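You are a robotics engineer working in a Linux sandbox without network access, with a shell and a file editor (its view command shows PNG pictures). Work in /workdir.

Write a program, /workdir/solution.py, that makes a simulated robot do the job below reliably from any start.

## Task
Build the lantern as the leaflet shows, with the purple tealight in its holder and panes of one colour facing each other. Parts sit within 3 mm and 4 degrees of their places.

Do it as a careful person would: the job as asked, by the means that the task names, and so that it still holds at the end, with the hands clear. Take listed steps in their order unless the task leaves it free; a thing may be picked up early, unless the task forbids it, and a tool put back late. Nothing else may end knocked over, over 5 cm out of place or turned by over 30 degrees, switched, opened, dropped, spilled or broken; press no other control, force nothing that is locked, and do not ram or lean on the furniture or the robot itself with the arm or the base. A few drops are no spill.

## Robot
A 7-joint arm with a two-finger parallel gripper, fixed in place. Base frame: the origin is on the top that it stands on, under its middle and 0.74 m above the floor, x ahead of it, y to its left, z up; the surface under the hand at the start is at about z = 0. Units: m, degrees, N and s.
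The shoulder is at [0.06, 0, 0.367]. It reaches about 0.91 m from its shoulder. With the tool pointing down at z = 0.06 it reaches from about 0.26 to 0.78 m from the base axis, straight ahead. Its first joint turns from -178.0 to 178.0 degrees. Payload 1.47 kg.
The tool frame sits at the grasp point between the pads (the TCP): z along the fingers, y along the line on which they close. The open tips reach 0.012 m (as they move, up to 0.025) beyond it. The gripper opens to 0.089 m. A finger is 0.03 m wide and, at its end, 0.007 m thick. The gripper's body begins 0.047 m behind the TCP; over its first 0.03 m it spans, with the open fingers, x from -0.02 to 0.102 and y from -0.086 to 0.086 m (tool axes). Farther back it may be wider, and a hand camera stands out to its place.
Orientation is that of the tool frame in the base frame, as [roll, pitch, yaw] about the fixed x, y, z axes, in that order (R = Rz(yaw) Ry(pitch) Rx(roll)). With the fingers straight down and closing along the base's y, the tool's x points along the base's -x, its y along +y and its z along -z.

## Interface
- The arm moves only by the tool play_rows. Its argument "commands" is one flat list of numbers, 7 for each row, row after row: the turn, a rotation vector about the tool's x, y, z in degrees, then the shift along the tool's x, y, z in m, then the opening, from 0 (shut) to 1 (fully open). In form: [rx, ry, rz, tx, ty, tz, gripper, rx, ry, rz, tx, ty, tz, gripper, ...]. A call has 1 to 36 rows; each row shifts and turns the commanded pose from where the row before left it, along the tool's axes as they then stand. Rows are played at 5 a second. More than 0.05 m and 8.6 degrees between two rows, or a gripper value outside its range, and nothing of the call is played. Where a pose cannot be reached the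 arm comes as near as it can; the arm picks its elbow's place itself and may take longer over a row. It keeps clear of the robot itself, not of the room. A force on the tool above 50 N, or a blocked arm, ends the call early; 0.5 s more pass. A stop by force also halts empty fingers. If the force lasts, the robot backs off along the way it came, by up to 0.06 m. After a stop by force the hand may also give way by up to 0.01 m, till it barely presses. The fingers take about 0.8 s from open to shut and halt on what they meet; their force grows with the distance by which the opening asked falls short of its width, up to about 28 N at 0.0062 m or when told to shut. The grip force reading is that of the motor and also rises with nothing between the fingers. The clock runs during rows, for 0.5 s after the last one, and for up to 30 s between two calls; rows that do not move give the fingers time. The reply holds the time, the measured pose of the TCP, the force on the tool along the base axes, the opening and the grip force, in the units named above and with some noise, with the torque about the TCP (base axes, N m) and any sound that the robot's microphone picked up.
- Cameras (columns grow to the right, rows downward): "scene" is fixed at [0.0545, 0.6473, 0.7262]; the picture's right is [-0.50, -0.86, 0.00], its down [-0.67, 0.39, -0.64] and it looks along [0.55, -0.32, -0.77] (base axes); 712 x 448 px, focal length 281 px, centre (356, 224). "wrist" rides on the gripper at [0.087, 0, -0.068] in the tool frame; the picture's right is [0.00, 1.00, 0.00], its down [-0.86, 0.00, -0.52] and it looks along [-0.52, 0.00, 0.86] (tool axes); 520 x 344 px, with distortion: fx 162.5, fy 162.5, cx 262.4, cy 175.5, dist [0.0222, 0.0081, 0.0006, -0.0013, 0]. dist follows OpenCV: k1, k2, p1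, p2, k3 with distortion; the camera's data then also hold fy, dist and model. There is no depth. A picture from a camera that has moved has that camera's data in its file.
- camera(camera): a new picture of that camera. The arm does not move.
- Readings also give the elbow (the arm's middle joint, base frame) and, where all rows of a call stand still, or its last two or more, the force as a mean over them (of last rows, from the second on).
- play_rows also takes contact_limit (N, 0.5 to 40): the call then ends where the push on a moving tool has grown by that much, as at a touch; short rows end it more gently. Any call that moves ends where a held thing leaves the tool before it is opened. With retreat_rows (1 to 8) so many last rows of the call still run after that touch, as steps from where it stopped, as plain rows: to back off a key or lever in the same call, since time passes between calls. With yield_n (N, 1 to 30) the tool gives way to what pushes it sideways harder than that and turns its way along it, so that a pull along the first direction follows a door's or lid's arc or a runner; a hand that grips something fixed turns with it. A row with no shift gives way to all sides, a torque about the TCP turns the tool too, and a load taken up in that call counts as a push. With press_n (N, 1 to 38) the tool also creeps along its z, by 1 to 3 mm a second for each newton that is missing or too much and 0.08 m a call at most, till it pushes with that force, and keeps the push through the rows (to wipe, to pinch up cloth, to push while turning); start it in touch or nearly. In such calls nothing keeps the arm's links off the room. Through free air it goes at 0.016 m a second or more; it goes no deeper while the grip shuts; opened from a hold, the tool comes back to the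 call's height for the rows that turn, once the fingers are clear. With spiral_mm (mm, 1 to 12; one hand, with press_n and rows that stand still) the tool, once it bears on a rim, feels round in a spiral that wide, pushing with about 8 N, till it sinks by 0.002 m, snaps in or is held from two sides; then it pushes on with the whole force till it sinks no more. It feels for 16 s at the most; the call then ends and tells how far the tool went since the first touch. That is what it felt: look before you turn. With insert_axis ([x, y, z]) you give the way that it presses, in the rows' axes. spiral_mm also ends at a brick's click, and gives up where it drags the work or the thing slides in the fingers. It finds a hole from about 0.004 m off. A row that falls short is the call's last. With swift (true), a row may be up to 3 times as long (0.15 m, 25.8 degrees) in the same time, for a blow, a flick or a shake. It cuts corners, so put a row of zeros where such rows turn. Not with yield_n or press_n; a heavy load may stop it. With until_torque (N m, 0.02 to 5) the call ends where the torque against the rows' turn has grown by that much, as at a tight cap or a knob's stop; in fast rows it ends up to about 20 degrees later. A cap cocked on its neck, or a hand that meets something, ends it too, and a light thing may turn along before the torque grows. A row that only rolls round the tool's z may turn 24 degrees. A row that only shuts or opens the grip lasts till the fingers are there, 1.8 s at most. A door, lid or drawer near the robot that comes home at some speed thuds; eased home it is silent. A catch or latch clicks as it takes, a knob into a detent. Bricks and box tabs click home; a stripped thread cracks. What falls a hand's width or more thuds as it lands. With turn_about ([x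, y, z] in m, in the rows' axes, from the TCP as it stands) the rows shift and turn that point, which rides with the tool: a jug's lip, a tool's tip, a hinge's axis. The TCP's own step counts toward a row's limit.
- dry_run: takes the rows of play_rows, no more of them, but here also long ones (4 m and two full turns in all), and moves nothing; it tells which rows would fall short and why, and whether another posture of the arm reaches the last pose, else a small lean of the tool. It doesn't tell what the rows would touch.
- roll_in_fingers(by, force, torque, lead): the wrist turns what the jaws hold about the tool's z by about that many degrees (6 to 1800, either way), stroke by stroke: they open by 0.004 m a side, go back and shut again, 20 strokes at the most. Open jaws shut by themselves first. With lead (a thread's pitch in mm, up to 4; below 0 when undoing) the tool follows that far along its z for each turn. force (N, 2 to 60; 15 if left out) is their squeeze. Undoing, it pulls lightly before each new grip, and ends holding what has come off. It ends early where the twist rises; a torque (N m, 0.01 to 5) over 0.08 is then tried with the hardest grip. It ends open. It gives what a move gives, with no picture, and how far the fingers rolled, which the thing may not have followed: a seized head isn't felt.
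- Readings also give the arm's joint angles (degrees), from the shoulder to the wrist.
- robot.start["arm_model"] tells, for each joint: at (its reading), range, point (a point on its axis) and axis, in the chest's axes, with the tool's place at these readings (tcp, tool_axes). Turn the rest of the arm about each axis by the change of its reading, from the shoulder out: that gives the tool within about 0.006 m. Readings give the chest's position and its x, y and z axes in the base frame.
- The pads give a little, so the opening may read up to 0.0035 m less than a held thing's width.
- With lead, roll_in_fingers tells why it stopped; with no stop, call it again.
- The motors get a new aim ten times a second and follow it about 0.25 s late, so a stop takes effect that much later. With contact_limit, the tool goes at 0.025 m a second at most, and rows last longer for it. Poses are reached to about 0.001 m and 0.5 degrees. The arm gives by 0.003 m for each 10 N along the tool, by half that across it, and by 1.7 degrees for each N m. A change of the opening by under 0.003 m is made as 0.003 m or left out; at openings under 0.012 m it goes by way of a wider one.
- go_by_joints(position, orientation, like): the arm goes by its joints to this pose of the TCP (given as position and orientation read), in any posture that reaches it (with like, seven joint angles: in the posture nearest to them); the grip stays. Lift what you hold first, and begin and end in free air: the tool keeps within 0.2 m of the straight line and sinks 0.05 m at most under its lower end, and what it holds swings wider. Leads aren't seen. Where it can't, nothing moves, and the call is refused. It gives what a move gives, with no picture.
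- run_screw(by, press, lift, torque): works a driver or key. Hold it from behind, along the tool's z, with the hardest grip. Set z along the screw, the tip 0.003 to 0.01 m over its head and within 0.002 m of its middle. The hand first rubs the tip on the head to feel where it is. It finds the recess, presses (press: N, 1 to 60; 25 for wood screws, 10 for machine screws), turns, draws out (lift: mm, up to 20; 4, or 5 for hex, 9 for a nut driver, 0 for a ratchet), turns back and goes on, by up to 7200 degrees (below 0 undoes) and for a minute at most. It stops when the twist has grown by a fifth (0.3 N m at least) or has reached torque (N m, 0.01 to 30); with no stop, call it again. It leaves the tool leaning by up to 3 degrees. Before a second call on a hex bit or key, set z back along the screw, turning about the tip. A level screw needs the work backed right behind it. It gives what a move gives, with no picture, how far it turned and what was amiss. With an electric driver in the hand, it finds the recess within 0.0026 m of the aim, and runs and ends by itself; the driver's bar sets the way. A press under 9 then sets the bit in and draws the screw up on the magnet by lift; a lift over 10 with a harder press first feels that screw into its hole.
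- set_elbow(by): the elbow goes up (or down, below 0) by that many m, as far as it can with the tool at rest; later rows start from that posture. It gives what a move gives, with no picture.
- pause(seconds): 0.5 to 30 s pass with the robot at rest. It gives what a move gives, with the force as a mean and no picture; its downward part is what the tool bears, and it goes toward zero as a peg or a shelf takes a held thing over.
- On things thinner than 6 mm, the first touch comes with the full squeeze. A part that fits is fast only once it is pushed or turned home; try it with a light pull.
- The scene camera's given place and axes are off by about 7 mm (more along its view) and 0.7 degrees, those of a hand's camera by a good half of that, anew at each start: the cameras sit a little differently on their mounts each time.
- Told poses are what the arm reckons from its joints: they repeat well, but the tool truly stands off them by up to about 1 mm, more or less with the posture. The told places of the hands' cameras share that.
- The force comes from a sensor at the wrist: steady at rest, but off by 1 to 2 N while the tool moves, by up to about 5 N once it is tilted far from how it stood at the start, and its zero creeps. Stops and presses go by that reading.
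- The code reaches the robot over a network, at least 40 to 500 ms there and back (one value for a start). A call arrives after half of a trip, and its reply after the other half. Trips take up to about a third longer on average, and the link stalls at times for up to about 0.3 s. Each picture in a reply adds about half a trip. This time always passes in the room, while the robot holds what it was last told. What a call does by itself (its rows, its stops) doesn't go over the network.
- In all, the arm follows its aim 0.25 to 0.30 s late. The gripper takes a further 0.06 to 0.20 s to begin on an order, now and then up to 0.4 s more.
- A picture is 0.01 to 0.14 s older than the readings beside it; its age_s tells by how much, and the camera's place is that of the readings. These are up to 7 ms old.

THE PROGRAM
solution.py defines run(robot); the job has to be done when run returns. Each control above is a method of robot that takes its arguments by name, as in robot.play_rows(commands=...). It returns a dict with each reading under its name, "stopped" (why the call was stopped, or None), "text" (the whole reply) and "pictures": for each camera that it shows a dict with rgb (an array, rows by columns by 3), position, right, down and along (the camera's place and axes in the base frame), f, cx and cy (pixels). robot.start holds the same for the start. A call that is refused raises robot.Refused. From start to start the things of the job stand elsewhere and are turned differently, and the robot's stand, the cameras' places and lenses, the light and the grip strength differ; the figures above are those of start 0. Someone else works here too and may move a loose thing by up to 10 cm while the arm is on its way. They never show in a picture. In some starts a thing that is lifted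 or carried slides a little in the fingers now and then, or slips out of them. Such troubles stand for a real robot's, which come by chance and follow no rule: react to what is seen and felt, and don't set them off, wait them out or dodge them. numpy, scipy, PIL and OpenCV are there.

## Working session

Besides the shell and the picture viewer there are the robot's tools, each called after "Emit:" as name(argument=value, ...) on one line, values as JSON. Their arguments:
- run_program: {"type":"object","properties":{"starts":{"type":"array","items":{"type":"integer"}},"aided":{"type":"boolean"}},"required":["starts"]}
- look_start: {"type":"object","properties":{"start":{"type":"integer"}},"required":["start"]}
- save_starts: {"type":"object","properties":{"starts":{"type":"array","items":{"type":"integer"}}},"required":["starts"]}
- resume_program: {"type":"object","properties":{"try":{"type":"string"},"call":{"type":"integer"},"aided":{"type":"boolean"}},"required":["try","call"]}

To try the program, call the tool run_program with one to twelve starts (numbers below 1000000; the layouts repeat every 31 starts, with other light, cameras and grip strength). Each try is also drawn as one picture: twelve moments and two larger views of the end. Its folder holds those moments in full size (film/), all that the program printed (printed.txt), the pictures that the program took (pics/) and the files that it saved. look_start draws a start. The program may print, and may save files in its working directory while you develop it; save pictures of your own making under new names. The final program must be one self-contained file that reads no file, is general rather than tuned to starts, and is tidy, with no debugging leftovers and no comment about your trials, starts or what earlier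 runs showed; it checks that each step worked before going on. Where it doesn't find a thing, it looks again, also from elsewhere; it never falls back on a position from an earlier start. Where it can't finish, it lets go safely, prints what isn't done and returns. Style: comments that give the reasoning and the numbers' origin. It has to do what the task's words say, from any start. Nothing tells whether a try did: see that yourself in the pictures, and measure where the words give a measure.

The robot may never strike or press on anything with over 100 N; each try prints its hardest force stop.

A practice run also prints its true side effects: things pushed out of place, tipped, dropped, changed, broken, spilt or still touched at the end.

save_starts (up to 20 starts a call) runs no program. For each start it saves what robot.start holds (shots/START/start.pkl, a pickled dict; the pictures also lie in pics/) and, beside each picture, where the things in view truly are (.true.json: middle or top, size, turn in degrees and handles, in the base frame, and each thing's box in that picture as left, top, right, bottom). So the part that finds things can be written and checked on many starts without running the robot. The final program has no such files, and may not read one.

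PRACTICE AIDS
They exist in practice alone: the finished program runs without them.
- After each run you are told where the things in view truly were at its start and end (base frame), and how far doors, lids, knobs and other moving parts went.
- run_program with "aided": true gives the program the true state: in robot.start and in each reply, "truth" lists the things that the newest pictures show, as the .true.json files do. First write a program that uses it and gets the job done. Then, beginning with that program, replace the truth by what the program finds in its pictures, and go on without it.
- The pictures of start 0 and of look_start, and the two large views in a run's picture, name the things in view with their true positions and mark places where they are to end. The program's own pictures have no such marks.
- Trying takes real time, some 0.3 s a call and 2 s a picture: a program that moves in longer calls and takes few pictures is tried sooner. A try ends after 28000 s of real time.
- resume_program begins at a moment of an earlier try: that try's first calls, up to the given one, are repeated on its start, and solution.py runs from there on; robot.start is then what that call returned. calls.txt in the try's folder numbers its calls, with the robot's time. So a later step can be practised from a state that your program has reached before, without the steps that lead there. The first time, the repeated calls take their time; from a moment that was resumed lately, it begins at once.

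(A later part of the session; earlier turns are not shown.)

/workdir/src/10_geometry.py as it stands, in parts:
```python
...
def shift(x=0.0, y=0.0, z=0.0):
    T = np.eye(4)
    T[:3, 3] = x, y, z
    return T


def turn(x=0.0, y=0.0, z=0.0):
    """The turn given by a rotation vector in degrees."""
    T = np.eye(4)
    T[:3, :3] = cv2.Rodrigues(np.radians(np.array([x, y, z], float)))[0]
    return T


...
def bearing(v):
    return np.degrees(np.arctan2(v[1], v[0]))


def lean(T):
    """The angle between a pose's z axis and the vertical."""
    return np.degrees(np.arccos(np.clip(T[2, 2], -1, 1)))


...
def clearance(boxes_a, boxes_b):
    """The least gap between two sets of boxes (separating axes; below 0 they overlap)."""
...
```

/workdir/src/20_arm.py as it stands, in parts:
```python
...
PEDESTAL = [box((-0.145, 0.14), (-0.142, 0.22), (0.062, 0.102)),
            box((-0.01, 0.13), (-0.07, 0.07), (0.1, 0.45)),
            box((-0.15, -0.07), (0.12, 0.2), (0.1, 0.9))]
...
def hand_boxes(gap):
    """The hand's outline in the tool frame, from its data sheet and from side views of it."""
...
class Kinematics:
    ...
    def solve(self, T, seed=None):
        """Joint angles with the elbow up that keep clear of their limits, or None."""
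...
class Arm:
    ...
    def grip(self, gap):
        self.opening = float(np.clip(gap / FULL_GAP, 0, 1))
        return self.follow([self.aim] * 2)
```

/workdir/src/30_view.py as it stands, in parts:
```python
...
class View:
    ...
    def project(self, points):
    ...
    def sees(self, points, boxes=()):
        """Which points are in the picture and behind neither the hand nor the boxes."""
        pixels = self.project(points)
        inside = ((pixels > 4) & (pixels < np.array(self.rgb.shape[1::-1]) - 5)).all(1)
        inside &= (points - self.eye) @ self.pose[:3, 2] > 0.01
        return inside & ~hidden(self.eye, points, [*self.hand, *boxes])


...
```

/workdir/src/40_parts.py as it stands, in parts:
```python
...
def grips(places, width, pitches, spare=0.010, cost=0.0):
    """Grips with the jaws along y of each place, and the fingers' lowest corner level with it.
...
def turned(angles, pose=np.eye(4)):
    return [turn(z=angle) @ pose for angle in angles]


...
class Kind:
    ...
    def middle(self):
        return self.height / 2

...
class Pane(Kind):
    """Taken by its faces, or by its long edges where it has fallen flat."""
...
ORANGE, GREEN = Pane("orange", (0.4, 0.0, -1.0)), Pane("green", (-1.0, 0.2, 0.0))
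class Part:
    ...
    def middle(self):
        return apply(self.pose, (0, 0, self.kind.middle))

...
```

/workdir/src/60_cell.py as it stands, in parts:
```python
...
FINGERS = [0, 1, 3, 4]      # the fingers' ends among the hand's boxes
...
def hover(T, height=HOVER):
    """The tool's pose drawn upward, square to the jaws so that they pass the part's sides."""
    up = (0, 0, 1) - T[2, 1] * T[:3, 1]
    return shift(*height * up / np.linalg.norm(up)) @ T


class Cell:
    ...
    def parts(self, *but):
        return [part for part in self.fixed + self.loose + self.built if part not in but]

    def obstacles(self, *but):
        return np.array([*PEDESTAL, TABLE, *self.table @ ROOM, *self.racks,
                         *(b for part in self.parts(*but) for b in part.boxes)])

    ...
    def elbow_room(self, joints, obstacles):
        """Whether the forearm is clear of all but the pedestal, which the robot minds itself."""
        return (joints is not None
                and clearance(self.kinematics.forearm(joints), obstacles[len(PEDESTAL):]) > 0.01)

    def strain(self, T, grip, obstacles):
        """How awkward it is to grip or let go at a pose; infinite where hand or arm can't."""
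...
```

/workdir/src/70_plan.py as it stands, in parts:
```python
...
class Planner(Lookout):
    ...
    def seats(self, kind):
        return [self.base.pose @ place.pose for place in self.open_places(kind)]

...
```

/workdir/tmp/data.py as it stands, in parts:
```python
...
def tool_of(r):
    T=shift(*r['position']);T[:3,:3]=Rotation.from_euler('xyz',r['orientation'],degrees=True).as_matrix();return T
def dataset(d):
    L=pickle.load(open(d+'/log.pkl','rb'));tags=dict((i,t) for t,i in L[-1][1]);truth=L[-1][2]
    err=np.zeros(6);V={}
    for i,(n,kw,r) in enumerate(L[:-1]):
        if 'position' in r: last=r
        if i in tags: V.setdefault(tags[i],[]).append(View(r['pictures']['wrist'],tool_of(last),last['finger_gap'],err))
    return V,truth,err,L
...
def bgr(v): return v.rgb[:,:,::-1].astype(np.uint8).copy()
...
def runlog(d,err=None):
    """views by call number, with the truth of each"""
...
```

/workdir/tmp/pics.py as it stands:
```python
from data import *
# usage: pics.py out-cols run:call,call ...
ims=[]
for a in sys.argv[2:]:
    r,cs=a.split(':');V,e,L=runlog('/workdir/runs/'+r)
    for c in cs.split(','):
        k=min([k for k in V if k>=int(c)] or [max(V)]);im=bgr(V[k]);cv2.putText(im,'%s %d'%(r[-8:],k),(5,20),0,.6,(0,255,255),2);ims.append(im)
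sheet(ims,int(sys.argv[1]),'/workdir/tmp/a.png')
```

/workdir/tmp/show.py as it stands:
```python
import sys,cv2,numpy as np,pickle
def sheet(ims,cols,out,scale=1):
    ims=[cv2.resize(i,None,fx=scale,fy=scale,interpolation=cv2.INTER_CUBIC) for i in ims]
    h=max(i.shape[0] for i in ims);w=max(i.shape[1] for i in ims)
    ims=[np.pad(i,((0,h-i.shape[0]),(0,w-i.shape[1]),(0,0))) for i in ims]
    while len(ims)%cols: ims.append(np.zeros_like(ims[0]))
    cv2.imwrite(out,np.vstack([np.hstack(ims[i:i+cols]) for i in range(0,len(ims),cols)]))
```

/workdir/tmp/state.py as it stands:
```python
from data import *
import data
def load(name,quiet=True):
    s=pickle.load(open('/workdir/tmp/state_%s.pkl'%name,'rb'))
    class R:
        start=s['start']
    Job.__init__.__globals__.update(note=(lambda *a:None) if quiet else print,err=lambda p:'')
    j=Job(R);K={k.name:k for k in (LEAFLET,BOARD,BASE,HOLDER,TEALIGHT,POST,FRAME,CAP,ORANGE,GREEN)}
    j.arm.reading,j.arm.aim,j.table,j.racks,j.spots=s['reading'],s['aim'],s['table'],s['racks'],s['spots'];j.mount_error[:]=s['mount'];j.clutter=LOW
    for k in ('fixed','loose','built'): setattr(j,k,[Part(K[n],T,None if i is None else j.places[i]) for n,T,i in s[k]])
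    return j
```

View /workdir/runs/020_start10/film.png

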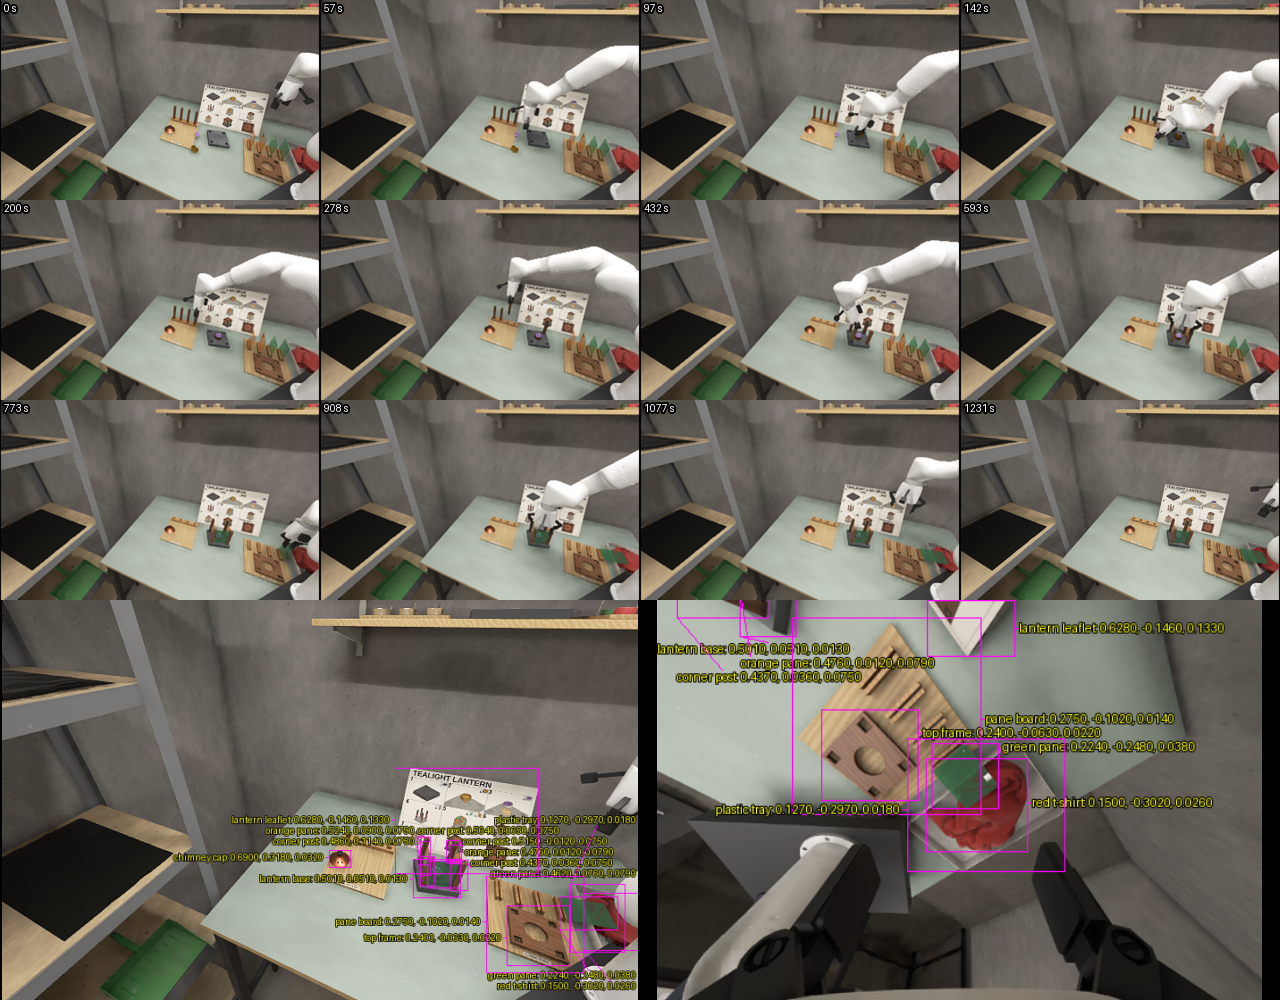

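```bash
cd /workdir/tmp; ls state_*; (python replay.py 020_start10 540 | tail -3 | cut -c1-150); sed -n 222,252p ../runs/020_start10/notes.txt | cut -c1-120 | uniq -c -f1
cat > r1.py <<'E'
from state import *
import collections
def why(j,T,grip,obs):
    hand=hand_boxes(grip.opening)
    hands=np.array([T@hand_boxes(grip.width),T@hand,hover(T,.02)@hand,hover(T)@hand])
    f=[clearance(hands[:,FINGERS],[o]) for o in obs];b=[clearance(np.delete(hands[1:],FINGERS,1),[o]) for o in obs]
    q=j.kinematics.solve(T)
    return 'f%.1f(%d) b%.1f(%d) ik%s'%(min(f)*1000,np.argmin(f),min(b)*1000,np.argmin(b),None if q is None else j.elbow_room(q,obs))
if __name__=='__main__':
    j=load(sys.argv[1]);part=min((p for p in j.loose if 20<lean(p.pose)<160),key=lambda p:p.middle[2])
    obs=j.obstacles(part);print(part.pose,len(obs),len(j.racks),[(p.kind.name,len(p.boxes)) for p in j.parts(part)])
    for pose,g in itertools.product(part.poses,part.kind.grips):
        T=pose@g.pose
        if T[2,2]<-.4: print(T[:3,3],'lean %.0f'%(180-lean(T)),'head %.0f'%bearing(T[:3,0]),g.width,why(j,T,g,obs),'%.1f'%j.strain(T,g,obs))
E
python r1.py 020_start9_770
```

```text
state_020_start9_274.pkl
state_020_start9_770.pkl
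534     grooves 0.04 True
534   sits post 0.57 [0.2 -0.3 130.0] <-1 1 0 L0/0 y-179.6>
534     grooves 0.41 False
      1 534     grooves 0.41 False
      1 541 measured green pane 0.62 <0 0 1 L80/80> 3
      1 541   plans 0
      1 541   plans 115 11.11
      8 541   plans 0
      1 541   plans 133 11.11
      8 541   plans 0
      1 541   plans 133 11.12
      8 541   plans 0
      1 541 SETBACK there is no way to bring the green pane to its place
[[-0.   -0.99 -0.15  0.47]
 [-0.    0.15 -0.99  0.5 ]
 [ 1.    0.   -0.    0.01]
 [ 0.    0.    0.    1.  ]] 125 86 [('leaflet', 1), ('board', 1), ('board', 1), ('cap', 8), ('top frame', 4), ('orange pane', 1), ('orange pane', 1), ('green pane', 1), ('green pane', 1), ('base', 1), ('holder', 4), ('tealight', 4), ('post', 1), ('post', 1), ('post', 1)]
[0.45 0.37 0.01] lean 60 head 81 0.016 f-16.7(3) b-37.8(122) ikNone inf
[0.45 0.37 0.01] lean 60 head -99 0.016 f-16.7(3) b-58.4(3) ikNone inf
[0.45 0.39 0.03] lean 0 head 81 0.016 f2.0(3) b-10.7(94) ikTrue inf
[0.45 0.39 0.03] lean 10 head 81 0.016 f1.9(3) b-8.0(94) ikTrue inf
[0.45 0.39 0.03] lean 10 head 81 0.016 f1.9(3) b-11.5(94) ikTrue inf
[0.45 0.39 0.03] lean 20 head 81 0.016 f1.8(3) b-8.1(94) ikTrue inf
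[0.45 0.39 0.03] lean 20 head 81 0.016 f1.8(3) b-13.1(94) ikTrue inf
[0.45 0.39 0.03] lean 30 head 81 0.016 f1.8(3) b-9.5(94) ikTrue inf
[0.45 0.39 0.03] lean 30 head 81 0.016 f1.8(3) b-15.5(94) ikTrue inf
[0.45 0.39 0.03] lean 40 head 81 0.016 f1.7(3) b-29.2(122) ikFalse inf
[0.45 0.38 0.03] lean 50 head 81 0.016 f1.6(3) b-33.5(122) ikNone inf
[0.45 0.38 0.03] lean 60 head 81 0.016 f1.6(3) b-33.8(122) ikNone inf
[0.45 0.39 0.03] lean 0 head -99 0.016 f2.0(3) b-10.7(94) ikTrue inf
[0.45 0.39 0.03] lean 10 head -99 0.016 f1.9(3) b-11.5(94) ikTrue inf
[0.45 0.39 0.03] lean 10 head -99 0.016 f1.9(3) b-9.8(122) ikTrue inf
[0.45 0.39 0.03] lean 20 head -99 0.016 f1.8(3) b-13.1(94) ikTrue inf
[0.45 0.39 0.03] lean 20 head -99 0.016 f1.8(3) b-9.8(122) ikTrue inf
[0.45 0.39 0.03] lean 30 head -99 0.016 f1.8(3) b-15.5(94) ikTrue inf
[0.45 0.39 0.03] lean 30 head -99 0.016 f1.8(3) b-9.8(122) ikTrue inf
[0.45 0.4  0.03] lean 40 head -99 0.016 f1.7(3) b-18.4(94) ikNone inf
[0.45 0.4  0.03] lean 50 head -99 0.016 f1.1(94) b-21.9(94) ikNone inf
[0.45 0.41 0.03] lean 60 head -99 0.016 f-0.2(94) b-25.7(94) ikNone inf
[0.46 0.5  0.01] lean 60 head -99 0.016 f-16.7(3) b-4.6(95) ikNone inf
[0.46 0.5  0.01] lean 60 head 81 0.016 f-16.7(3) b-58.4(3) ikNone inf
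[0.46 0.47 0.03] lean 0 head -99 0.016 f-2.5(94) b-17.5(94) ikTrue inf
[0.46 0.47 0.03] lean 10 head -99 0.016 f-1.5(94) b-16.4(94) ikTrue inf
[0.46 0.47 0.03] lean 10 head -99 0.016 f-2.0(94) b-16.3(94) ikTrue inf
[0.46 0.47 0.03] lean 20 head -99 0.016 f-1.2(94) b-11.9(94) ikTrue inf
[0.46 0.47 0.03] lean 20 head -99 0.016 f-2.2(94) b-16.7(94) ikTrue inf
[0.46 0.47 0.03] lean 30 head -99 0.016 f-1.2(94) b-5.2(94) ikNone inf
[0.46 0.47 0.03] lean 30 head -99 0.016 f-2.9(94) b-18.1(94) ikTrue inf
[0.46 0.48 0.03] lean 40 head -99 0.016 f-1.2(94) b2.3(94) ikNone inf
[0.46 0.48 0.03] lean 50 head -99 0.016 f-0.7(94) b3.7(26) ikNone inf
[0.46 0.49 0.03] lean 60 head -99 0.016 f-0.1(94) b-3.2(29) ikNone inf
[0.46 0.47 0.03] lean 0 head 81 0.016 f-2.5(94) b-17.5(94) ikTrue inf
[0.46 0.47 0.03] lean 10 head 81 0.016 f-2.0(94) b-16.3(94) ikTrue inf
[0.46 0.47 0.03] lean 10 head 81 0.016 f-1.5(94) b-16.4(94) ikTrue inf
[0.46 0.47 0.03] lean 20 head 81 0.016 f-2.2(94) b-16.7(94) ikTrue inf
[0.46 0.47 0.03] lean 20 head 81 0.016 f-1.2(94) b-11.9(94) ikTrue inf
[0.46 0.47 0.03] lean 30 head 81 0.016 f-2.9(94) b-18.1(94) ikTrue inf
[0.46 0.47 0.03] lean 30 head 81 0.016 f-1.2(94) b-5.2(94) ikNone inf
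[0.46 0.47 0.03] lean 40 head 81 0.016 f-3.8(94) b-20.0(94) ikFalse inf
[0.46 0.46 0.03] lean 50 head 81 0.016 f-4.6(94) b-22.4(94) ikFalse inf
[0.46 0.46 0.03] lean 60 head 81 0.016 f-5.7(94) b-39.7(122) ikFalse inf
```

```bash
cd /workdir/tmp; cat > r2.py <<'E'
from r1 import *
j=load('020_start10_540');part=[p for p in j.loose if p.kind is GREEN][0]
obs=j.obstacles(part);print(part.pose,len(obs),len(j.racks),[(p.kind.name,len(p.boxes)) for p in j.parts(part)])
seat=j.seats(GREEN)[0];print(seat)
gs=grips([face @ way for face, way in itertools.product(turned((0,180), shift(z=0.088) @ turn(x=90)), Pane.lying)], 0.084, (-30,0,30,40,50,60), cost=9)
for g in gs:
    for drop in (0.035,0.065):
        T=shift(z=drop+.002)@seat@g.pose
        if T[2,2]<-.1: print(drop,T[:3,3],'lean %.0f'%(180-lean(T)),'z',T[:3,2],'x',T[:3,0],why(j,T,g,obs),'%.1f'%j.strain(T,g,obs))
E
python r2.py; python pics.py 3 020_start10:536,538,540; grep -n camera ../runs/020_start10/calls.txt | awk -F'[: ]+' '$2>530 && $2<545' | cut -c1-80
```

```text
[[ 0.7   0.21 -0.68  0.26]
 [-0.71  0.16 -0.68 -0.21]
 [-0.03  0.96  0.26  0.03]
 [ 0.    0.    0.    1.  ]] 51 12 [('leaflet', 1), ('board', 1), ('board', 1), ('cap', 8), ('top frame', 4), ('base', 1), ('holder', 4), ('tealight', 4), ('post', 1), ('post', 1), ('post', 1), ('post', 1), ('orange pane', 1), ('orange pane', 1), ('green pane', 1)]
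[[-0.52  0.85 -0.    0.54]
 [-0.85 -0.52  0.    0.03]
 [ 0.    0.    1.    0.03]
 [ 0.    0.    0.    1.  ]]
0.035 [0.52 0.04 0.15] lean 60 z [ 0.74 -0.45 -0.5 ] x [ 0.43 -0.26  0.87] f-4.5(48) b14.6(47) ikNone inf
0.065 [0.52 0.04 0.18] lean 60 z [ 0.74 -0.45 -0.5 ] x [ 0.43 -0.26  0.87] f16.2(46) b27.1(47) ikNone inf
0.035 [0.52 0.04 0.15] lean 60 z [ 0.74 -0.45 -0.5 ] x [-0.43  0.26 -0.87] f-4.5(48) b-0.0(50) ikNone inf
0.065 [0.52 0.04 0.18] lean 60 z [ 0.74 -0.45 -0.5 ] x [-0.43  0.26 -0.87] f16.2(46) b9.5(50) ikNone inf
0.035 [0.52 0.04 0.15] lean 50 z [ 0.65 -0.4  -0.64] x [-0.55  0.34 -0.77] f-3.2(48) b6.2(50) ikNone inf
0.065 [0.52 0.04 0.18] lean 50 z [ 0.65 -0.4  -0.64] x [-0.55  0.34 -0.77] f19.1(44) b14.7(45) ikNone inf
0.035 [0.52 0.04 0.15] lean 40 z [ 0.55 -0.34 -0.77] x [-0.65  0.4  -0.64] f0.4(48) b13.3(47) ikNone inf
0.065 [0.52 0.04 0.18] lean 40 z [ 0.55 -0.34 -0.77] x [-0.65  0.4  -0.64] f25.3(44) b30.0(0) ikTrue 0.2
0.035 [0.52 0.04 0.16] lean 30 z [ 0.43 -0.26 -0.87] x [-0.74  0.45 -0.5 ] f4.7(49) b24.7(45) ikTrue 1.9
0.065 [0.52 0.04 0.19] lean 30 z [ 0.43 -0.26 -0.87] x [-0.74  0.45 -0.5 ] f30.0(0) b30.0(0) ikTrue 0.4
0.035 [0.55 0.02 0.15] lean 60 z [-0.74  0.45 -0.5 ] x [-0.43  0.26  0.87] f-2.3(46) b-42.8(20) ikNone inf
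0.065 [0.55 0.02 0.18] lean 60 z [-0.74  0.45 -0.5 ] x [-0.43  0.26  0.87] f16.3(44) b-17.0(20) ikNone inf
0.035 [0.55 0.02 0.15] lean 60 z [-0.74  0.45 -0.5 ] x [ 0.43 -0.26 -0.87] f-2.3(46) b-42.8(20) ikNone inf
0.065 [0.55 0.02 0.18] lean 60 z [-0.74  0.45 -0.5 ] x [ 0.43 -0.26 -0.87] f16.3(44) b-22.2(20) ikNone inf
0.035 [0.56 0.02 0.15] lean 50 z [-0.65  0.4  -0.64] x [ 0.55 -0.34 -0.77] f-0.4(46) b-23.5(20) ikTrue inf
0.065 [0.56 0.02 0.18] lean 50 z [-0.65  0.4  -0.64] x [ 0.55 -0.34 -0.77] f18.9(46) b-9.1(20) ikTrue inf
0.035 [0.56 0.02 0.15] lean 40 z [-0.55  0.34 -0.77] x [ 0.65 -0.4  -0.64] f2.0(46) b-4.7(20) ikTrue inf
0.065 [0.56 0.02 0.18] lean 40 z [-0.55  0.34 -0.77] x [ 0.65 -0.4  -0.64] f25.0(46) b9.6(20) ikTrue 2.1
0.035 [0.56 0.02 0.16] lean 30 z [-0.43  0.26 -0.87] x [ 0.74 -0.45 -0.5 ] f4.6(46) b18.6(20) ikTrue 2.3
0.065 [0.56 0.02 0.19] lean 30 z [-0.43  0.26 -0.87] x [ 0.74 -0.45 -0.5 ] f30.0(0) b30.0(0) ikTrue 0.0
532:532 820.3 s camera
534:534 823.7 s camera
537:537 828.6 s camera
539:539 830.7 s camera
541:541 832.9 s camera
544:544 844.3 s camera
```

```bash
cd /workdir/tmp; cat > sl.py <<'E'
from data import *
for d in sorted(glob.glob('/workdir/runs/01[789]_*')+glob.glob('/workdir/runs/02*')):
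    if not os.path.exists(d+'/notes.txt') or 'left the tool' not in open(d+'/notes.txt').read()+'' and 'slipped' not in open(d+'/notes.txt').read(): continue
    L=pickle.load(open(d+'/log.pkl','rb'));notes=open(d+'/notes.txt').read().split('\n')
    for i,l in enumerate(notes):
        if 'SETBACK' in l and ('left the tool' in l or 'slipped' in l):
            c=int(l.split()[0]);g=[x for x in notes[:i] if ' gripped ' in x][-1];p=[x for x in notes[:i] if ' pick ' in x][-1];gc=int(g.split()[0])
            a,b=L[gc][2],L[c][2];kind=' '.join(p.split()[2:4]).replace(' tool','')
            nx=[x for x in notes[i:] if 'measured '+kind in x][:1]
            print(d[-11:],c,kind,'moved',(np.array(b['position'])-a['position'])*1000,'dt %.1f'%(b['t']-a['t']),nx)
E
python sl.py
```

```text
/018_start1 108 tealight moved [-0.9  0.3 25.9] dt 1.9 ['148 measured tealight 0.89 colour 0.86 <-1 -0 -1 L2/0> 3']
/019_start1 302 post moved [-186.2   16.2  107.4] dt 12.3 ['342 measured post 0.94 <0 0 0 L97/97> 3']
/019_start1 393 post moved [ 39.1 -71.  101.1] dt 7.2 ['432 measured post 0.72 <-1 -1 -3 L79/78> 3']
/019_start5 651 cap moved [ 0.  -0.4 34.9] dt 2.4 ['696 measured cap 0.76 <0 1 0 L1/0> 3']
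020_start10 450 green pane moved [ 1.2  1.  34.7] dt 4.7 ['489 measured green pane 0.79 <0 1 -1 L3/3 y0.6> 3']
020_start10 508 green pane moved [ -2.4  -1.1 111.5] dt 6.1 ['541 measured green pane 0.62 <0 0 1 L80/80> 3']
/020_start9 83 tealight moved [ -0.8  -0.5 106.9] dt 3.9 ['120 measured tealight 1.00 <1 0 -1 L0/0> 3']
/020_start9 236 post moved [  15.9 -180.2  183.5] dt 10.5 ['275 measured post 0.90 <0 -1 1 L91/90> 2']
```

```bash
cd /workdir; for s in 8 11 14 7; do echo "== $s"; grep -B9 SETBACK runs/020_start$s/notes.txt | cut -c1-150; done; grep -n -i 'force' runs/020_start8/calls.txt | head -3; cd tmp; python endcheck.py 020
```

```text
== 8
608   sits top frame 0.25 [-0.4 -0.4 11.0] <0 -1 -5 L0/5 y0.3>
608   sits post 0.69 [0.4 3.5 129.9] <-1 -1 -1 L2/2 y-179.6>
608     grooves 0.00 False
608   sits post 0.45 [0.5 -1.0 130.0] <-1 0 -1 L1/0 y-179.6>
608     grooves 0.00 False
608   sits post 0.61 [4.5 -0.4 129.9] <-1 0 -1 L2/2 y-179.7>
608     grooves 0.01 False
608   sits post 0.62 [-2.6 -2.2 130.0] <1 0 -1 L2/0 y-179.6>
608     grooves 0.08 False
608 SETBACK the top frame is not seen in its place
== 11
272   lantern moved [0.2 -0.1 -0.0] -0.04 0.95 <0 0 0 L0/0 y0.3>
272   sits post 0.81 [0.1 -0.0 130.0] <-1 0 0 L0/0 y-179.7>
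272     grooves 0.56 True
272   sits post 0.85 [0.9 0.4 130.0] <0 0 0 L0/0 y-179.7>
272     grooves 0.63 True
272   sits post 0.91 [0.1 -0.7 130.0] <0 0 0 L0/0 y-179.6>
272     grooves 0.56 True
272   sits post 0.81 [0.1 -0.0 130.0] <-1 0 0 L0/0 y-179.7>
272     grooves 0.56 True
272 SETBACK there is no room to look at the post
== 14
210     grooves 0.61 True
210   sits post 0.97 [-0.5 0.4 130.0] <0 0 0 L0/0 y179.4>
210     grooves 0.61 True
217 measured post 0.96 <0 0 -1 L1/0 y-2.4> 2
217   usual 0.96 <0 0 0 L1/0 y0.5>
217   grooves 0.57 <0 0 0 L1/0 y-179.5>
217   plans 15 6.56
217 pick post tool lean 59.66 in part 60.00 at target 60.00 drop 0.00
223   expect [-0.3 0.6 -0.0] 0.10
223 SETBACK the post has been moved
== 7
020_start10 hol 1.0/0 tea 0.5/0 pos 0.7/0 pos 0.5/0 pos 0.7/0 pos 0.7/0 ora 1.5/0 ora 0.8/0 gre 0.8/0 green pane 99.0/99 top frame 99.0/99 cap 99.0/99
020_start11 hol 1.0/0 tea 0.5/0 pos 1.0/0 pos 1.0/1 pos 1.4/0 pos 0.6/0 ora 1.3/0 ora 1.0/1 gre 1.3/0 gre 1.5/0 top 1.5/1 cap 1.0/0
020_start13 hol 1.0/0 tea 0.5/0 pos 0.8/1 pos 0.8/0 pos 0.2/0 pos 0.2/0 ora 1.1/0 ora 0.5/0 gre 1.1/0 gre 1.1/0 top 1.1/0 cap 1.0/0
020_start14 hol 1.0/0 tea 1.5/0 pos 0.9/0 pos 0.9/0 pos 0.5/1 pos 0.9/0 ora 0.8/1 ora 1.2/0 gre 0.6/0 gre 1.7/1 top 0.5/0 cap 1.4/0
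/020_start4 hol 0.0/0 tea 0.5/0 pos 0.4/0 pos 1.0/0 pos 0.4/0 pos 0.4/0 ora 1.3/0 ora 1.0/0 gre 0.6/0 gre 0.6/0 top 1.1/0 cap 0.0/0
/020_start7 hol 1.0/0 tea 1.1/0 pos 0.5/1 pos 0.5/0 pos 1.0/0 pos 1.0/1 ora 0.6/1 ora 1.4/1 gre 1.3/0 gre 0.8/0 top 1.1/0 cap 1.4/0
/020_start8 hol 0.0/0 tea 0.5/0 pos 0.3/0 pos 0.3/0 pos 0.7/0 pos 0.3/0 ora 1.0/0 ora 0.7/0 gre 1.0/0 gre 1.0/0 top 1.5/0 cap 1.0/0
/020_start9 hol 0.0/0 tea 1.5/0 post 99.0/99 pos 0.5/0 pos 0.5/0 pos 0.5/0 orange pane 99.0/99 orange pane 99.0/99 green pane 99.0/99 green pane 99.0/99 top frame 99.0/99 cap 99.0/99
```

```bash
cd /workdir; grep -A40 'measured top frame' runs/020_start8/notes.txt | grep -v 'grooves' | cut -c1-150 | head -24; grep -A70 'SETBACK' runs/020_start8/notes.txt | grep -v 'grooves\|sits post\|found' | cut -c1-150; python - <<'E'
import pickle
L=pickle.load(open('runs/020_start8/log.pkl','rb'))
for i,(n,k,r) in enumerate(L):
    if isinstance(r,dict) and r.get('stopped') and i>560: print(i,n,{a:b for a,b in k.items() if a!='commands'},r['position'],r['force'],r['stopped'][:90])
E
```

```text
554 measured top frame 0.85 <0 0 0 L0/0 y0.1> 3
554   plans 24 1.50
554 pick top frame tool lean 9.87 in part 10.00 at target 10.03 drop 0.00
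558   expect [-0.3 -0.5 0.2] 0.64
561   gripped 38.00 [-0.1 -0.3 0.6] [-0.2 -0.1 -0.0] [0.4 0.2 -0.2 0.2 0.5 0.1]
568   held frame [-3.8 -4.2 3.1] [1.1 -1.6 -2.2] 0.47 <-1 0 -3 L2/5 y-3.1>
568   lantern moved [0.7 0.0 -0.0] -0.00 0.79 <0 -1 -1 L0/0 y0.2>
568   tops [0.6 0.1 0.1 0.0] [-0.1 0.3 -0.1 0.1]
579   try 0 0 height 8.37 [-0.2 -0.3 0.7]
586   try 6 6 height 8.70 [-0.4 -0.4 0.6]
594   try 0 0 height 6.73 [-0.2 0.1 0.0]
599   try 1.50 0 height 1.75 [-0.4 -0.2 0.9]
608   lantern moved [0.4 0.1 0.0] 0.22 0.84 <0 0 -1 L0/0 y0.4>
608   sits top frame 0.25 [-0.4 -0.4 11.0] <0 -1 -5 L0/5 y0.3>
608   sits post 0.69 [0.4 3.5 129.9] <-1 -1 -1 L2/2 y-179.6>
608   sits post 0.45 [0.5 -1.0 130.0] <-1 0 -1 L1/0 y-179.6>
608   sits post 0.61 [4.5 -0.4 129.9] <-1 0 -1 L2/2 y-179.7>
608   sits post 0.62 [-2.6 -2.2 130.0] <1 0 -1 L2/0 y-179.6>
608 SETBACK the top frame is not seen in its place
633 found base 0.05/<-1 0 0 L0/0 y0.5>
633   lantern moved [-1.0 0.6 0.7] 0.11 0.76 <-1 0 0 L0/0 y0.5>
633 found fixed 0.12/<-25 0 3 L1/0 y-0.1> 0.48/<-2 1 -8 L0/0 y0.0> 0.46/<-2 -1 -9 L0/0 y-0.4>
633 found cap 0.19556154 <-1 0 -2 L4/0>
633 found top frame 0.175598 <-1 0 0 L4/5 y0.0>
608 SETBACK the top frame is not seen in its place
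633   lantern moved [-1.0 0.6 0.7] 0.11 0.76 <-1 0 0 L0/0 y0.5>
641   lantern moved [0.8 0.1 -0.1] 0.00 0.76 <-1 0 0 L0/0 y0.5>
641   sits top frame 0.41 [0.3 0.2 11.0] <-1 1 -5 L0/5 y0.4>
641 pinch post 0 inf
641 pinch post 1 inf
641 pinch post 0 inf
641 pinch post 1 inf
641 pinch post 0 inf
648   lantern moved [-0.0 -0.8 -0.1] -0.25 0.78 <-1 -1 0 L0/0 y0.3>
648   sits top frame 0.28 [-0.5 -0.3 11.0] <-1 -1 -5 L0/5 y0.0>
648 pinch post 1 inf
648 pinch post 0 inf
655   lantern moved [0.0 -0.0 -0.1] -0.03 0.74 <-1 -1 0 L0/0 y0.2>
655   sits top frame 0.29 [-0.4 -0.2 11.0] <-1 -1 -5 L0/5 y0.1>
661 measured top frame 0.66 <0 0 0 L5/5 y-0.1> 3
661   plans 55 0.01
661 pick top frame tool lean 5.26 in part 0.00 at target 0.02 drop 0.00
664   expect [-0.3 -0.5 -0.1] 0.78
667   gripped 37.20 [-0.2 -0.1 -0.2] [0.1 -0.1 0.0] [-0.2 0.0 0.1 -0.1 0.0 -0.2]
672   held frame [-0.5 -0.5 -0.4] [0.7 0.4 -0.1] 0.83 <0 0 1 L1/0 y0.0>
672   lantern moved [0.0 0.4 0.0] -0.05 0.90 <-1 0 0 L0/0 y0.2>
672   tops [2.5 0.1 2.8 0.4] [0.0 0.6 -0.6 0.1]
678   try 0 0 height -0.06 [-0.2 -1.0 0.9]
687   lantern moved [0.0 0.2 -0.1] 0.24 0.84 <-1 0 0 L0/0 y0.5>
687   sits top frame 0.63 [0.7 0.1 11.2] <-1 -1 -1 L0/0 y0.2>
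699 measured cap 0.88 <-1 -1 -1 L0/0> 3
699   usual 0.84 <-1 -1 -1 L0/0>
699   plans 1090 0.00
699 pick cap tool lean 0.00 in part 0.00 at target 0.02 drop 0.00
704   expect [0.4 0.6 0.5] 0.73
709   gripped 20.00 [-0.1 -0.1 0.1] [0.1 -0.0 -0.1] [-0.1 0.2 0.2 -0.2 -0.1 0.0]
719   lantern moved [0.5 -0.0 0.1] -0.40 0.74 <-1 -1 0 L0/0 y-0.2>
723   try 0 0 height 0.29 [0.0 -0.4 0.5]
725 pinch cap 0 0.00
561 play_rows {} [0.2289, 0.0668, 0.0439] [0.1, -0.2, 0.3] stopped in row 2: the force on the tool passed its limit at 50 N (the readings are from af
579 play_rows {'contact_limit': 8} [0.268, 0.3046, 0.1665] [-0.2, -0.3, 0.7] stopped in row 14: the force on the tool changed by as much as was asked; the commanded po
586 play_rows {'contact_limit': 8} [0.2754, 0.3048, 0.1669] [-0.4, -0.4, 0.6] stopped in row 14: the force on the tool changed by as much as was asked; the commanded po
594 play_rows {'contact_limit': 8} [0.2693, 0.3072, 0.1649] [-0.2, 0.1, 0.0] stopped in row 7: the force on the tool changed by as much as was asked; the commanded pos
599 play_rows {'contact_limit': 8} [0.2699, 0.3078, 0.1599] [-0.4, -0.2, 0.9] stopped in row 12: the force on the tool changed by as much as was asked; the commanded po
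678 play_rows {'contact_limit': 8} [0.3325, 0.2474, 0.1577] [-0.2, -1.0, 0.9] stopped in row 10: the force on the tool changed by as much as was asked; the commanded po
723 play_rows {'contact_limit': 8} [0.3, 0.2764, 0.1894] [0.0, -0.4, 0.5] stopped in row 7: the force on the tool changed by as much as was asked; the commanded pos
```

```bash
cd /workdir; grep -h 'pick\|drawn' runs/020_start7/notes.txt | cut -c1-110|tail -22; grep 'pick post' runs/020_start1[0134]/notes.txt | cut -c1-120; cd tmp; python - <<'E'
import pickle
L=pickle.load(open('../runs/020_start7/log.pkl','rb'));last=None
for i,(n,k,r) in enumerate(L):
    for t in (r.get('truth',[]) if isinstance(r,dict) and n=='camera' else []):
        if t['name']=='pane board' and t['centre']!=last: last=t['centre'];print(i,last,t['yaw'])
E
```

```text
180   drawn 0 [-0.2 -0.3 -0.1 0.4 -0.3 0.0]
181   drawn 0 [0.0 -0.2 -0.4 0.4 0.1 0.0]
224 pick post tool lean 0.33 in part 0.00 at target 0.03 drop 0.00
232   drawn 0 [0.2 0.0 -0.1 0.0 0.2 -0.1]
233   drawn 0 [0.2 -0.1 -0.4 0.0 0.2 -0.1]
272 pick post tool lean 10.05 in part 10.00 at target 10.03 drop 0.00
280   drawn 0 [-0.1 0.1 -0.2 -0.2 -0.1 0.0]
281   drawn 0 [-0.3 0.1 -0.3 -0.2 -0.4 -0.1]
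322 pick orange pane tool lean 0.73 in part 0.00 at target 0.04 drop 0.00
337   drawn 0 [0.1 -0.6 -0.4 -0.5 -0.1 -0.1]
338   drawn 0 [0.2 -0.7 -0.9 -0.6 0.3 -0.1]
371 pick orange pane tool lean 1.28 in part 0.00 at target 0.04 drop 0.00
380   drawn 0 [0.4 -0.1 -0.7 0.0 0.5 -0.1]
381   drawn 0 [0.3 0.2 -0.8 -0.2 0.4 -0.1]
411 pick green pane tool lean 1.59 in part 0.00 at target 0.04 drop 0.00
427   drawn 0 [0.2 -0.1 -0.7 -0.6 0.4 0.1]
428   drawn 0 [0.2 -0.1 -0.5 0.2 0.3 -0.1]
497 pick green pane tool lean 1.98 in part 0.00 at target 0.04 drop 0.00
510   drawn 0 [-0.1 0.1 -0.7 -0.2 0.0 0.0]
511   drawn 0 [-0.1 0.0 -0.7 0.1 -0.2 0.0]
547 pick top frame tool lean 9.90 in part 10.00 at target 9.99 drop 0.00
679 pick cap tool lean 10.00 in part 10.00 at target 10.02 drop 0.00
runs/020_start10/notes.txt:109 pick post tool lean 0.46 in part 0.00 at target 0.03 drop 0.00
runs/020_start10/notes.txt:161 pick post tool lean 0.18 in part 0.00 at target 0.04 drop 0.00
runs/020_start10/notes.txt:207 pick post tool lean 9.97 in part 10.00 at target 9.99 drop 0.00
runs/020_start10/notes.txt:249 pick post tool lean 30.72 in part 30.00 at target 30.01 drop 0.00
runs/020_start11/notes.txt:133 pick post tool lean 0.21 in part 0.00 at target 0.04 drop 0.00
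runs/020_start11/notes.txt:175 pick post tool lean 0.09 in part 0.00 at target 0.04 drop 0.00
runs/020_start11/notes.txt:231 pick post tool lean 30.04 in part 30.00 at target 29.98 drop 0.00
runs/020_start11/notes.txt:308 pick post tool lean 6.30 in part 0.00 at target 0.06 drop 0.00
runs/020_start13/notes.txt:139 pick post tool lean 0.45 in part 0.00 at target 0.03 drop 0.00
runs/020_start13/notes.txt:195 pick post tool lean 0.43 in part 0.00 at target 0.04 drop 0.00
runs/020_start13/notes.txt:244 pick post tool lean 0.39 in part 0.00 at target 0.04 drop 0.00
runs/020_start13/notes.txt:299 pick post tool lean 10.37 in part 10.00 at target 9.98 drop 0.00
runs/020_start14/notes.txt:116 pick post tool lean 0.09 in part 0.00 at target 0.03 drop 0.00
runs/020_start14/notes.txt:162 pick post tool lean 0.76 in part 0.00 at target 0.03 drop 0.00
runs/020_start14/notes.txt:217 pick post tool lean 59.66 in part 60.00 at target 60.00 drop 0.00
runs/020_start14/notes.txt:255 pick post tool lean 10.20 in part 10.00 at target 9.99 drop 0.00
runs/020_start14/notes.txt:304 pick post tool lean 30.04 in part 30.00 at target 30.01 drop 0.00
5 [0.304, 0.016, 0.014] -87.0
435 [0.304, 0.017, 0.014] -87.0
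569 [0.303, 0.036, 0.014] -86.0
```

```bash
cd /workdir; python - <<'E'
import pickle,numpy as np
for s,a,b in ((8,558,567),(7,548,568)):
  L=pickle.load(open('runs/020_start%d/log.pkl'%s,'rb'))
  for i in range(a,b):
    n,k,r=L[i]
    if 'position' in r: print(s,i,n,len(k.get('commands',[]))//7,r['position'],r['orientation'],r['force'],r['wrist_torque'],r['finger_gap'],(r['stopped'] or '')[:30])
    if i==561 and s==8: print(r['text'])
E
grep -A8 'pick top frame' runs/020_start7/notes.txt | cut -c1-140; grep -h camera runs/020_start7/calls.txt | awk -F'[: ]+' '$1>535 && $1<580' | tr '\n' ';'; grep -h camera runs/020_start8/calls.txt | awk -F'[: ]+' '$1>545 && $1<570' | tr '\n' ';'; cat tmp/pics.py
```

```text
8 559 play_rows 16 [0.23, 0.0671, 0.044] [-179.5, 9.8, -0.8] [0.0, -0.2, 0.3] [0.04, 0.0, 0.01] 0.0484 
8 560 play_rows 1 [0.2291, 0.0675, 0.0441] [180.0, 10.0, -0.9] [-0.3, -0.4, 0.5] [0.04, -0.05, -0.01] 0.0484 
8 561 play_rows 2 [0.2289, 0.0668, 0.0439] [180.0, 10.0, -0.9] [0.1, -0.2, 0.3] [0.06, 0.0, 0.0] 0.038 stopped in row 2: the force on
t: 836.9
position: [0.2289, 0.0668, 0.0439]
orientation: [180.0, 10.0, -0.9]
force: [0.1, -0.2, 0.3]
mean force: [-0.09, -1.46, 1.75]
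wrist_torque: [0.06, 0.0, 0.0]
finger_gap: 0.038
gripper_force: 27.9
joint angles: [24.0, 10.0, 5.3, 173.6, 38.7, 6.6, -8.6]
elbow: [0.151, 0.0459, 0.6469]
joints allow a turn about the tool's z of: [200.0, -240.0]
chest position: [-0.0001, 0.0001, 0.3671]
chest axes: [[1.0, 0.0, 0.0], [0.0, 1.0, 0.0], [0.0, 0.0, 1.0]]
stops so far: 1, the hardest at 50 N
stopped in row 2: the force on the tool passed its limit at 50 N (the readings are from after the stop); the commanded pose is now the measured one
8 562 play_rows 6 [0.2284, 0.0658, 0.0666] [180.0, 10.0, -0.9] [0.0, 0.0, -0.7] [0.03, 0.0, 0.0] 0.038 
8 563 play_rows 7 [0.2279, 0.0665, 0.1904] [180.0, 10.0, -0.9] [-0.2, -0.1, -0.6] [0.04, -0.04, 0.0] 0.038 
8 564 go_by_joints 0 [0.2552, 0.1097, 0.2043] [179.9, 10.0, 10.9] [0.2, -0.1, -0.6] [0.04, 0.04, -0.01] 0.038 
8 565 go_by_joints 0 [0.2732, 0.1668, 0.2105] [180.0, 9.9, 23.0] [-0.3, -0.7, -0.7] [0.13, -0.04, 0.0] 0.038 
8 566 go_by_joints 0 [0.2777, 0.2326, 0.2062] [180.0, 10.1, 35.2] [-0.2, -0.2, -0.7] [0.06, -0.01, 0.0] 0.038 
7 548 play_rows 2 [0.2878, -0.0389, 0.1062] [180.0, 0.1, -55.7] [-0.2, -0.4, 0.7] [0.05, -0.03, 0.02] 0.0479 
7 549 play_rows 1 [0.2878, -0.0389, 0.1201] [180.0, 0.1, -55.7] [0.1, -0.5, 0.7] [0.07, 0.01, 0.01] 0.0479 
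7 550 go_by_joints 0 [0.2473, 0.0574, 0.1201] [-179.8, 9.9, 3.3] [-0.6, -0.3, 0.6] [0.02, -0.07, 0.01] 0.0479 
7 551 play_rows 2 [0.2482, 0.0575, 0.0894] [180.0, 10.0, 3.2] [-0.2, 0.0, 0.9] [-0.01, -0.04, 0.01] 0.0479 
7 553 play_rows 16 [0.2484, 0.0575, 0.0439] [180.0, 9.9, 3.2] [0.0, 0.0, 0.9] [-0.01, -0.01, 0.02] 0.0479 
7 554 play_rows 1 [0.2484, 0.0575, 0.044] [180.0, 9.9, 3.2] [-0.1, 0.0, 1.1] [-0.01, -0.02, 0.02] 0.0479 
7 555 play_rows 1 [0.2484, 0.0575, 0.044] [180.0, 9.9, 3.2] [-0.1, 0.0, 1.1] [-0.01, -0.03, 0.02] 0.0479 
7 556 play_rows 1 [0.2478, 0.0566, 0.0451] [180.0, 9.9, 3.2] [-0.2, 0.1, 1.0] [-0.02, -0.03, 0.02] 0.0479 
7 557 play_rows 1 [0.2477, 0.0566, 0.0451] [180.0, 9.9, 3.2] [-0.1, 0.1, 1.0] [-0.02, -0.02, 0.02] 0.0479 
7 558 play_rows 1 [0.2484, 0.0574, 0.0435] [180.0, 9.9, 3.2] [0.1, 0.0, 1.1] [-0.02, 0.0, 0.01] 0.0479 
7 559 play_rows 1 [0.2484, 0.0574, 0.0436] [180.0, 9.9, 3.2] [-0.2, 0.0, 0.9] [-0.01, -0.03, 0.01] 0.0479 
7 560 play_rows 1 [0.2477, 0.0566, 0.0448] [180.0, 9.9, 3.2] [-0.1, 0.0, 0.8] [-0.01, -0.02, 0.01] 0.0479 
7 561 play_rows 1 [0.2476, 0.0566, 0.0447] [180.0, 9.9, 3.2] [-0.2, 0.0, 1.0] [-0.01, -0.04, 0.01] 0.0479 
7 562 play_rows 2 [0.2478, 0.0568, 0.0451] [-179.4, 9.9, 3.5] [-1.0, 0.3, 1.4] [-0.01, -0.11, 0.01] 0.0374 
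7 563 play_rows 6 [0.2487, 0.0564, 0.0666] [-179.5, 9.9, 3.5] [-0.1, 0.0, 0.0] [0.02, -0.02, 0.01] 0.0374 
7 564 play_rows 5 [0.248, 0.0563, 0.1548] [-179.5, 9.9, 3.5] [-0.2, 0.2, 0.1] [0.0, -0.03, 0.01] 0.0374 
7 565 go_by_joints 0 [0.2845, 0.1096, 0.1752] [-179.8, 10.1, 18.7] [-0.1, 0.2, 0.1] [0.0, 0.0, 0.02] 0.0374 
7 566 go_by_joints 0 [0.307, 0.1784, 0.1884] [-179.8, 10.0, 34.0] [-0.5, 0.1, 0.2] [0.01, -0.06, 0.03] 0.0374 
7 567 go_by_joints 0 [0.3105, 0.2565, 0.1939] [-179.9, 9.9, 49.3] [-0.6, 0.1, 0.2] [0.03, -0.07, 0.03] 0.0374 
547 pick top frame tool lean 9.90 in part 10.00 at target 9.99 drop 0.00
552   expect [-0.1 0.1 0.4] 0.72
562   gripped 37.40 [-0.5 0.4 -0.2] [-0.1 -0.0 0.1] [-0.8 0.3 0.4 0.0 -0.7 0.0]
569   held frame [-3.7 -6.4 2.4] [-0.2 -0.8 -3.0] 0.53 <-2 -1 -2 L1/6 y-2.9>
569   lantern moved [0.2 0.3 -0.0] -0.01 0.94 <0 1 0 L0/0 y0.1>
569   tops [0.4 0.0 0.1 0.0] [0.2 -0.3 0.1 -0.0]
577   try 0 0 height 8.88 [-0.2 -0.1 0.0]
586   try 6 6 height 11.89 [-0.5 0.1 1.7]
594   try 0 0 height 5.82 [-0.3 -0.2 1.7]
536 940.4 s camera;539 946.4 s camera;543 951.0 s camera;547 955.6 s camera;552 963.4 s camera;569 988.4 s camera;547 817.5 s camera;550 821.5 s camera;552 823.3 s camera;554 825.2 s camera;558 831.0 s camera;568 845.6 s camera;from data import *
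# usage: pics.py out-cols run:call,call ...
ims=[]
for a in sys.argv[2:]:
    r,cs=a.split(':');V,e,L=runlog('/workdir/runs/'+r)
    for c in cs.split(','):
        k=min([k for k in V if k>=int(c)] or [max(V)]);im=bgr(V[k]);cv2.putText(im,'%s %d'%(r[-8:],k),(5,20),0,.6,(0,255,255),2);ims.append(im)
sheet(ims,int(sys.argv[1]),'/workdir/tmp/a.png')
```

```bash
cd /workdir/tmp; python pics.py 3 020_start7:552,569,547 020_start8:558,568,554
```

```text
(no output)
```

View /workdir/tmp/a.png

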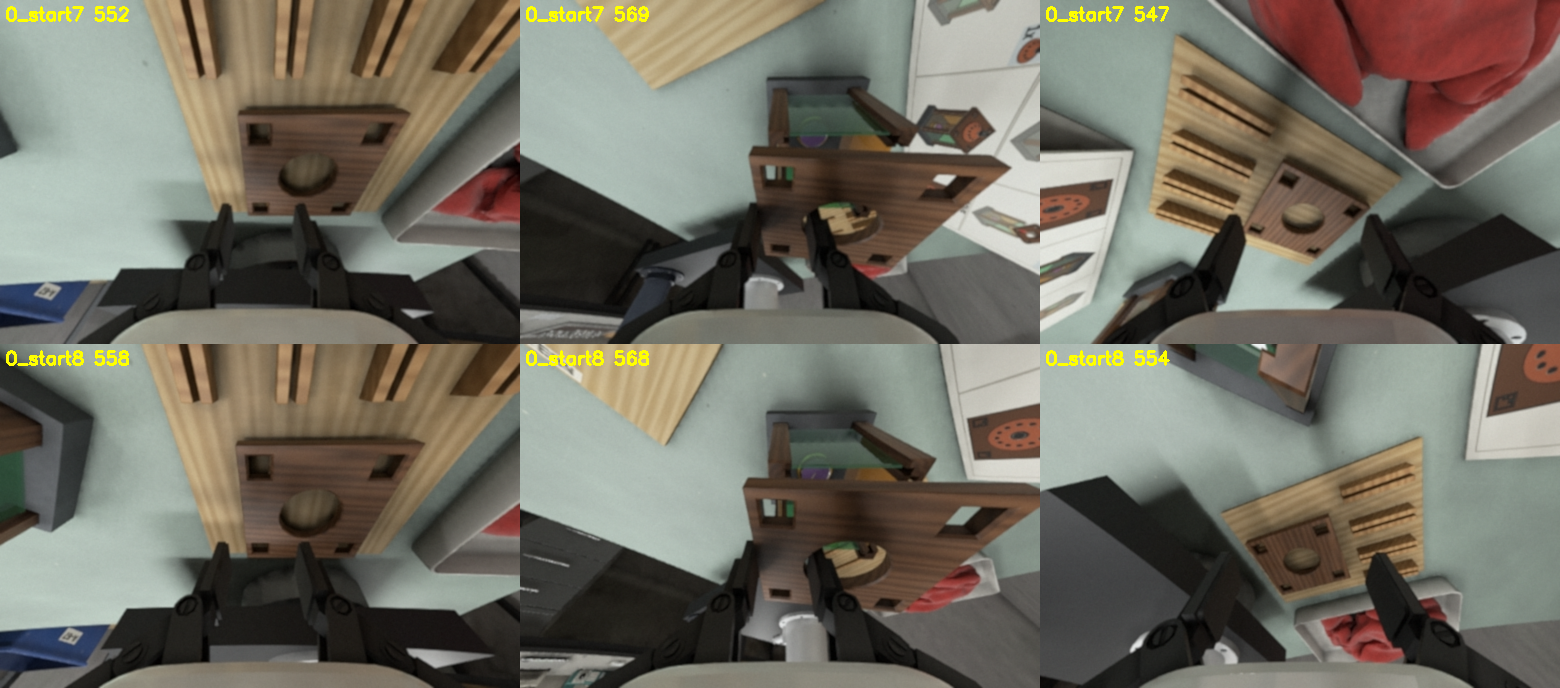

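```bash
cd /workdir/tmp; python - <<'E'
from data import *
V,e,L=runlog('/workdir/runs/020_start8');ims=[]
c=np.array([0.232,0.023,0.012])
ks=sorted([k for k in V if k>600 and V[k].sees(c[None],PEDESTAL)[0]],key=lambda k:np.linalg.norm(V[k].eye-c))[:2]
V2,e,L=runlog('/workdir/runs/020_start7')
for v,cc in [(V[k],c) for k in ks]+[(V[550],c),(V[552],c)]:
    p=v.project(cc);z=4;h=70
    ims.append(cv2.warpAffine(bgr(v),np.array([[z,0,z*(h-p[0])],[0,z,z*(h-p[1])]],float),(2*h*z,2*h*z),flags=cv2.INTER_CUBIC))
cv2.imwrite('a.png',np.vstack([np.hstack(ims[:2]),np.hstack(ims[2:])]));print(ks,[t for t in V[552].truth if 'frame' in t['name'] or 'pane board' in t['name']])
E
```

```text
[655, 643] [{'name': 'top frame', 'centre': [0.23, 0.024, 0.022], 'size': [0.124, 0.124, 0.011], 'yaw': -91.0, 'tilt': 0, 'foot_top_z': [0.016, 0.027]}, {'name': 'pane board', 'centre': [0.282, 0.023, 0.014], 'size': [0.22, 0.26, 0.027], 'yaw': -91.0, 'tilt': 0, 'foot_top_z': [0.0, 0.027]}]
```

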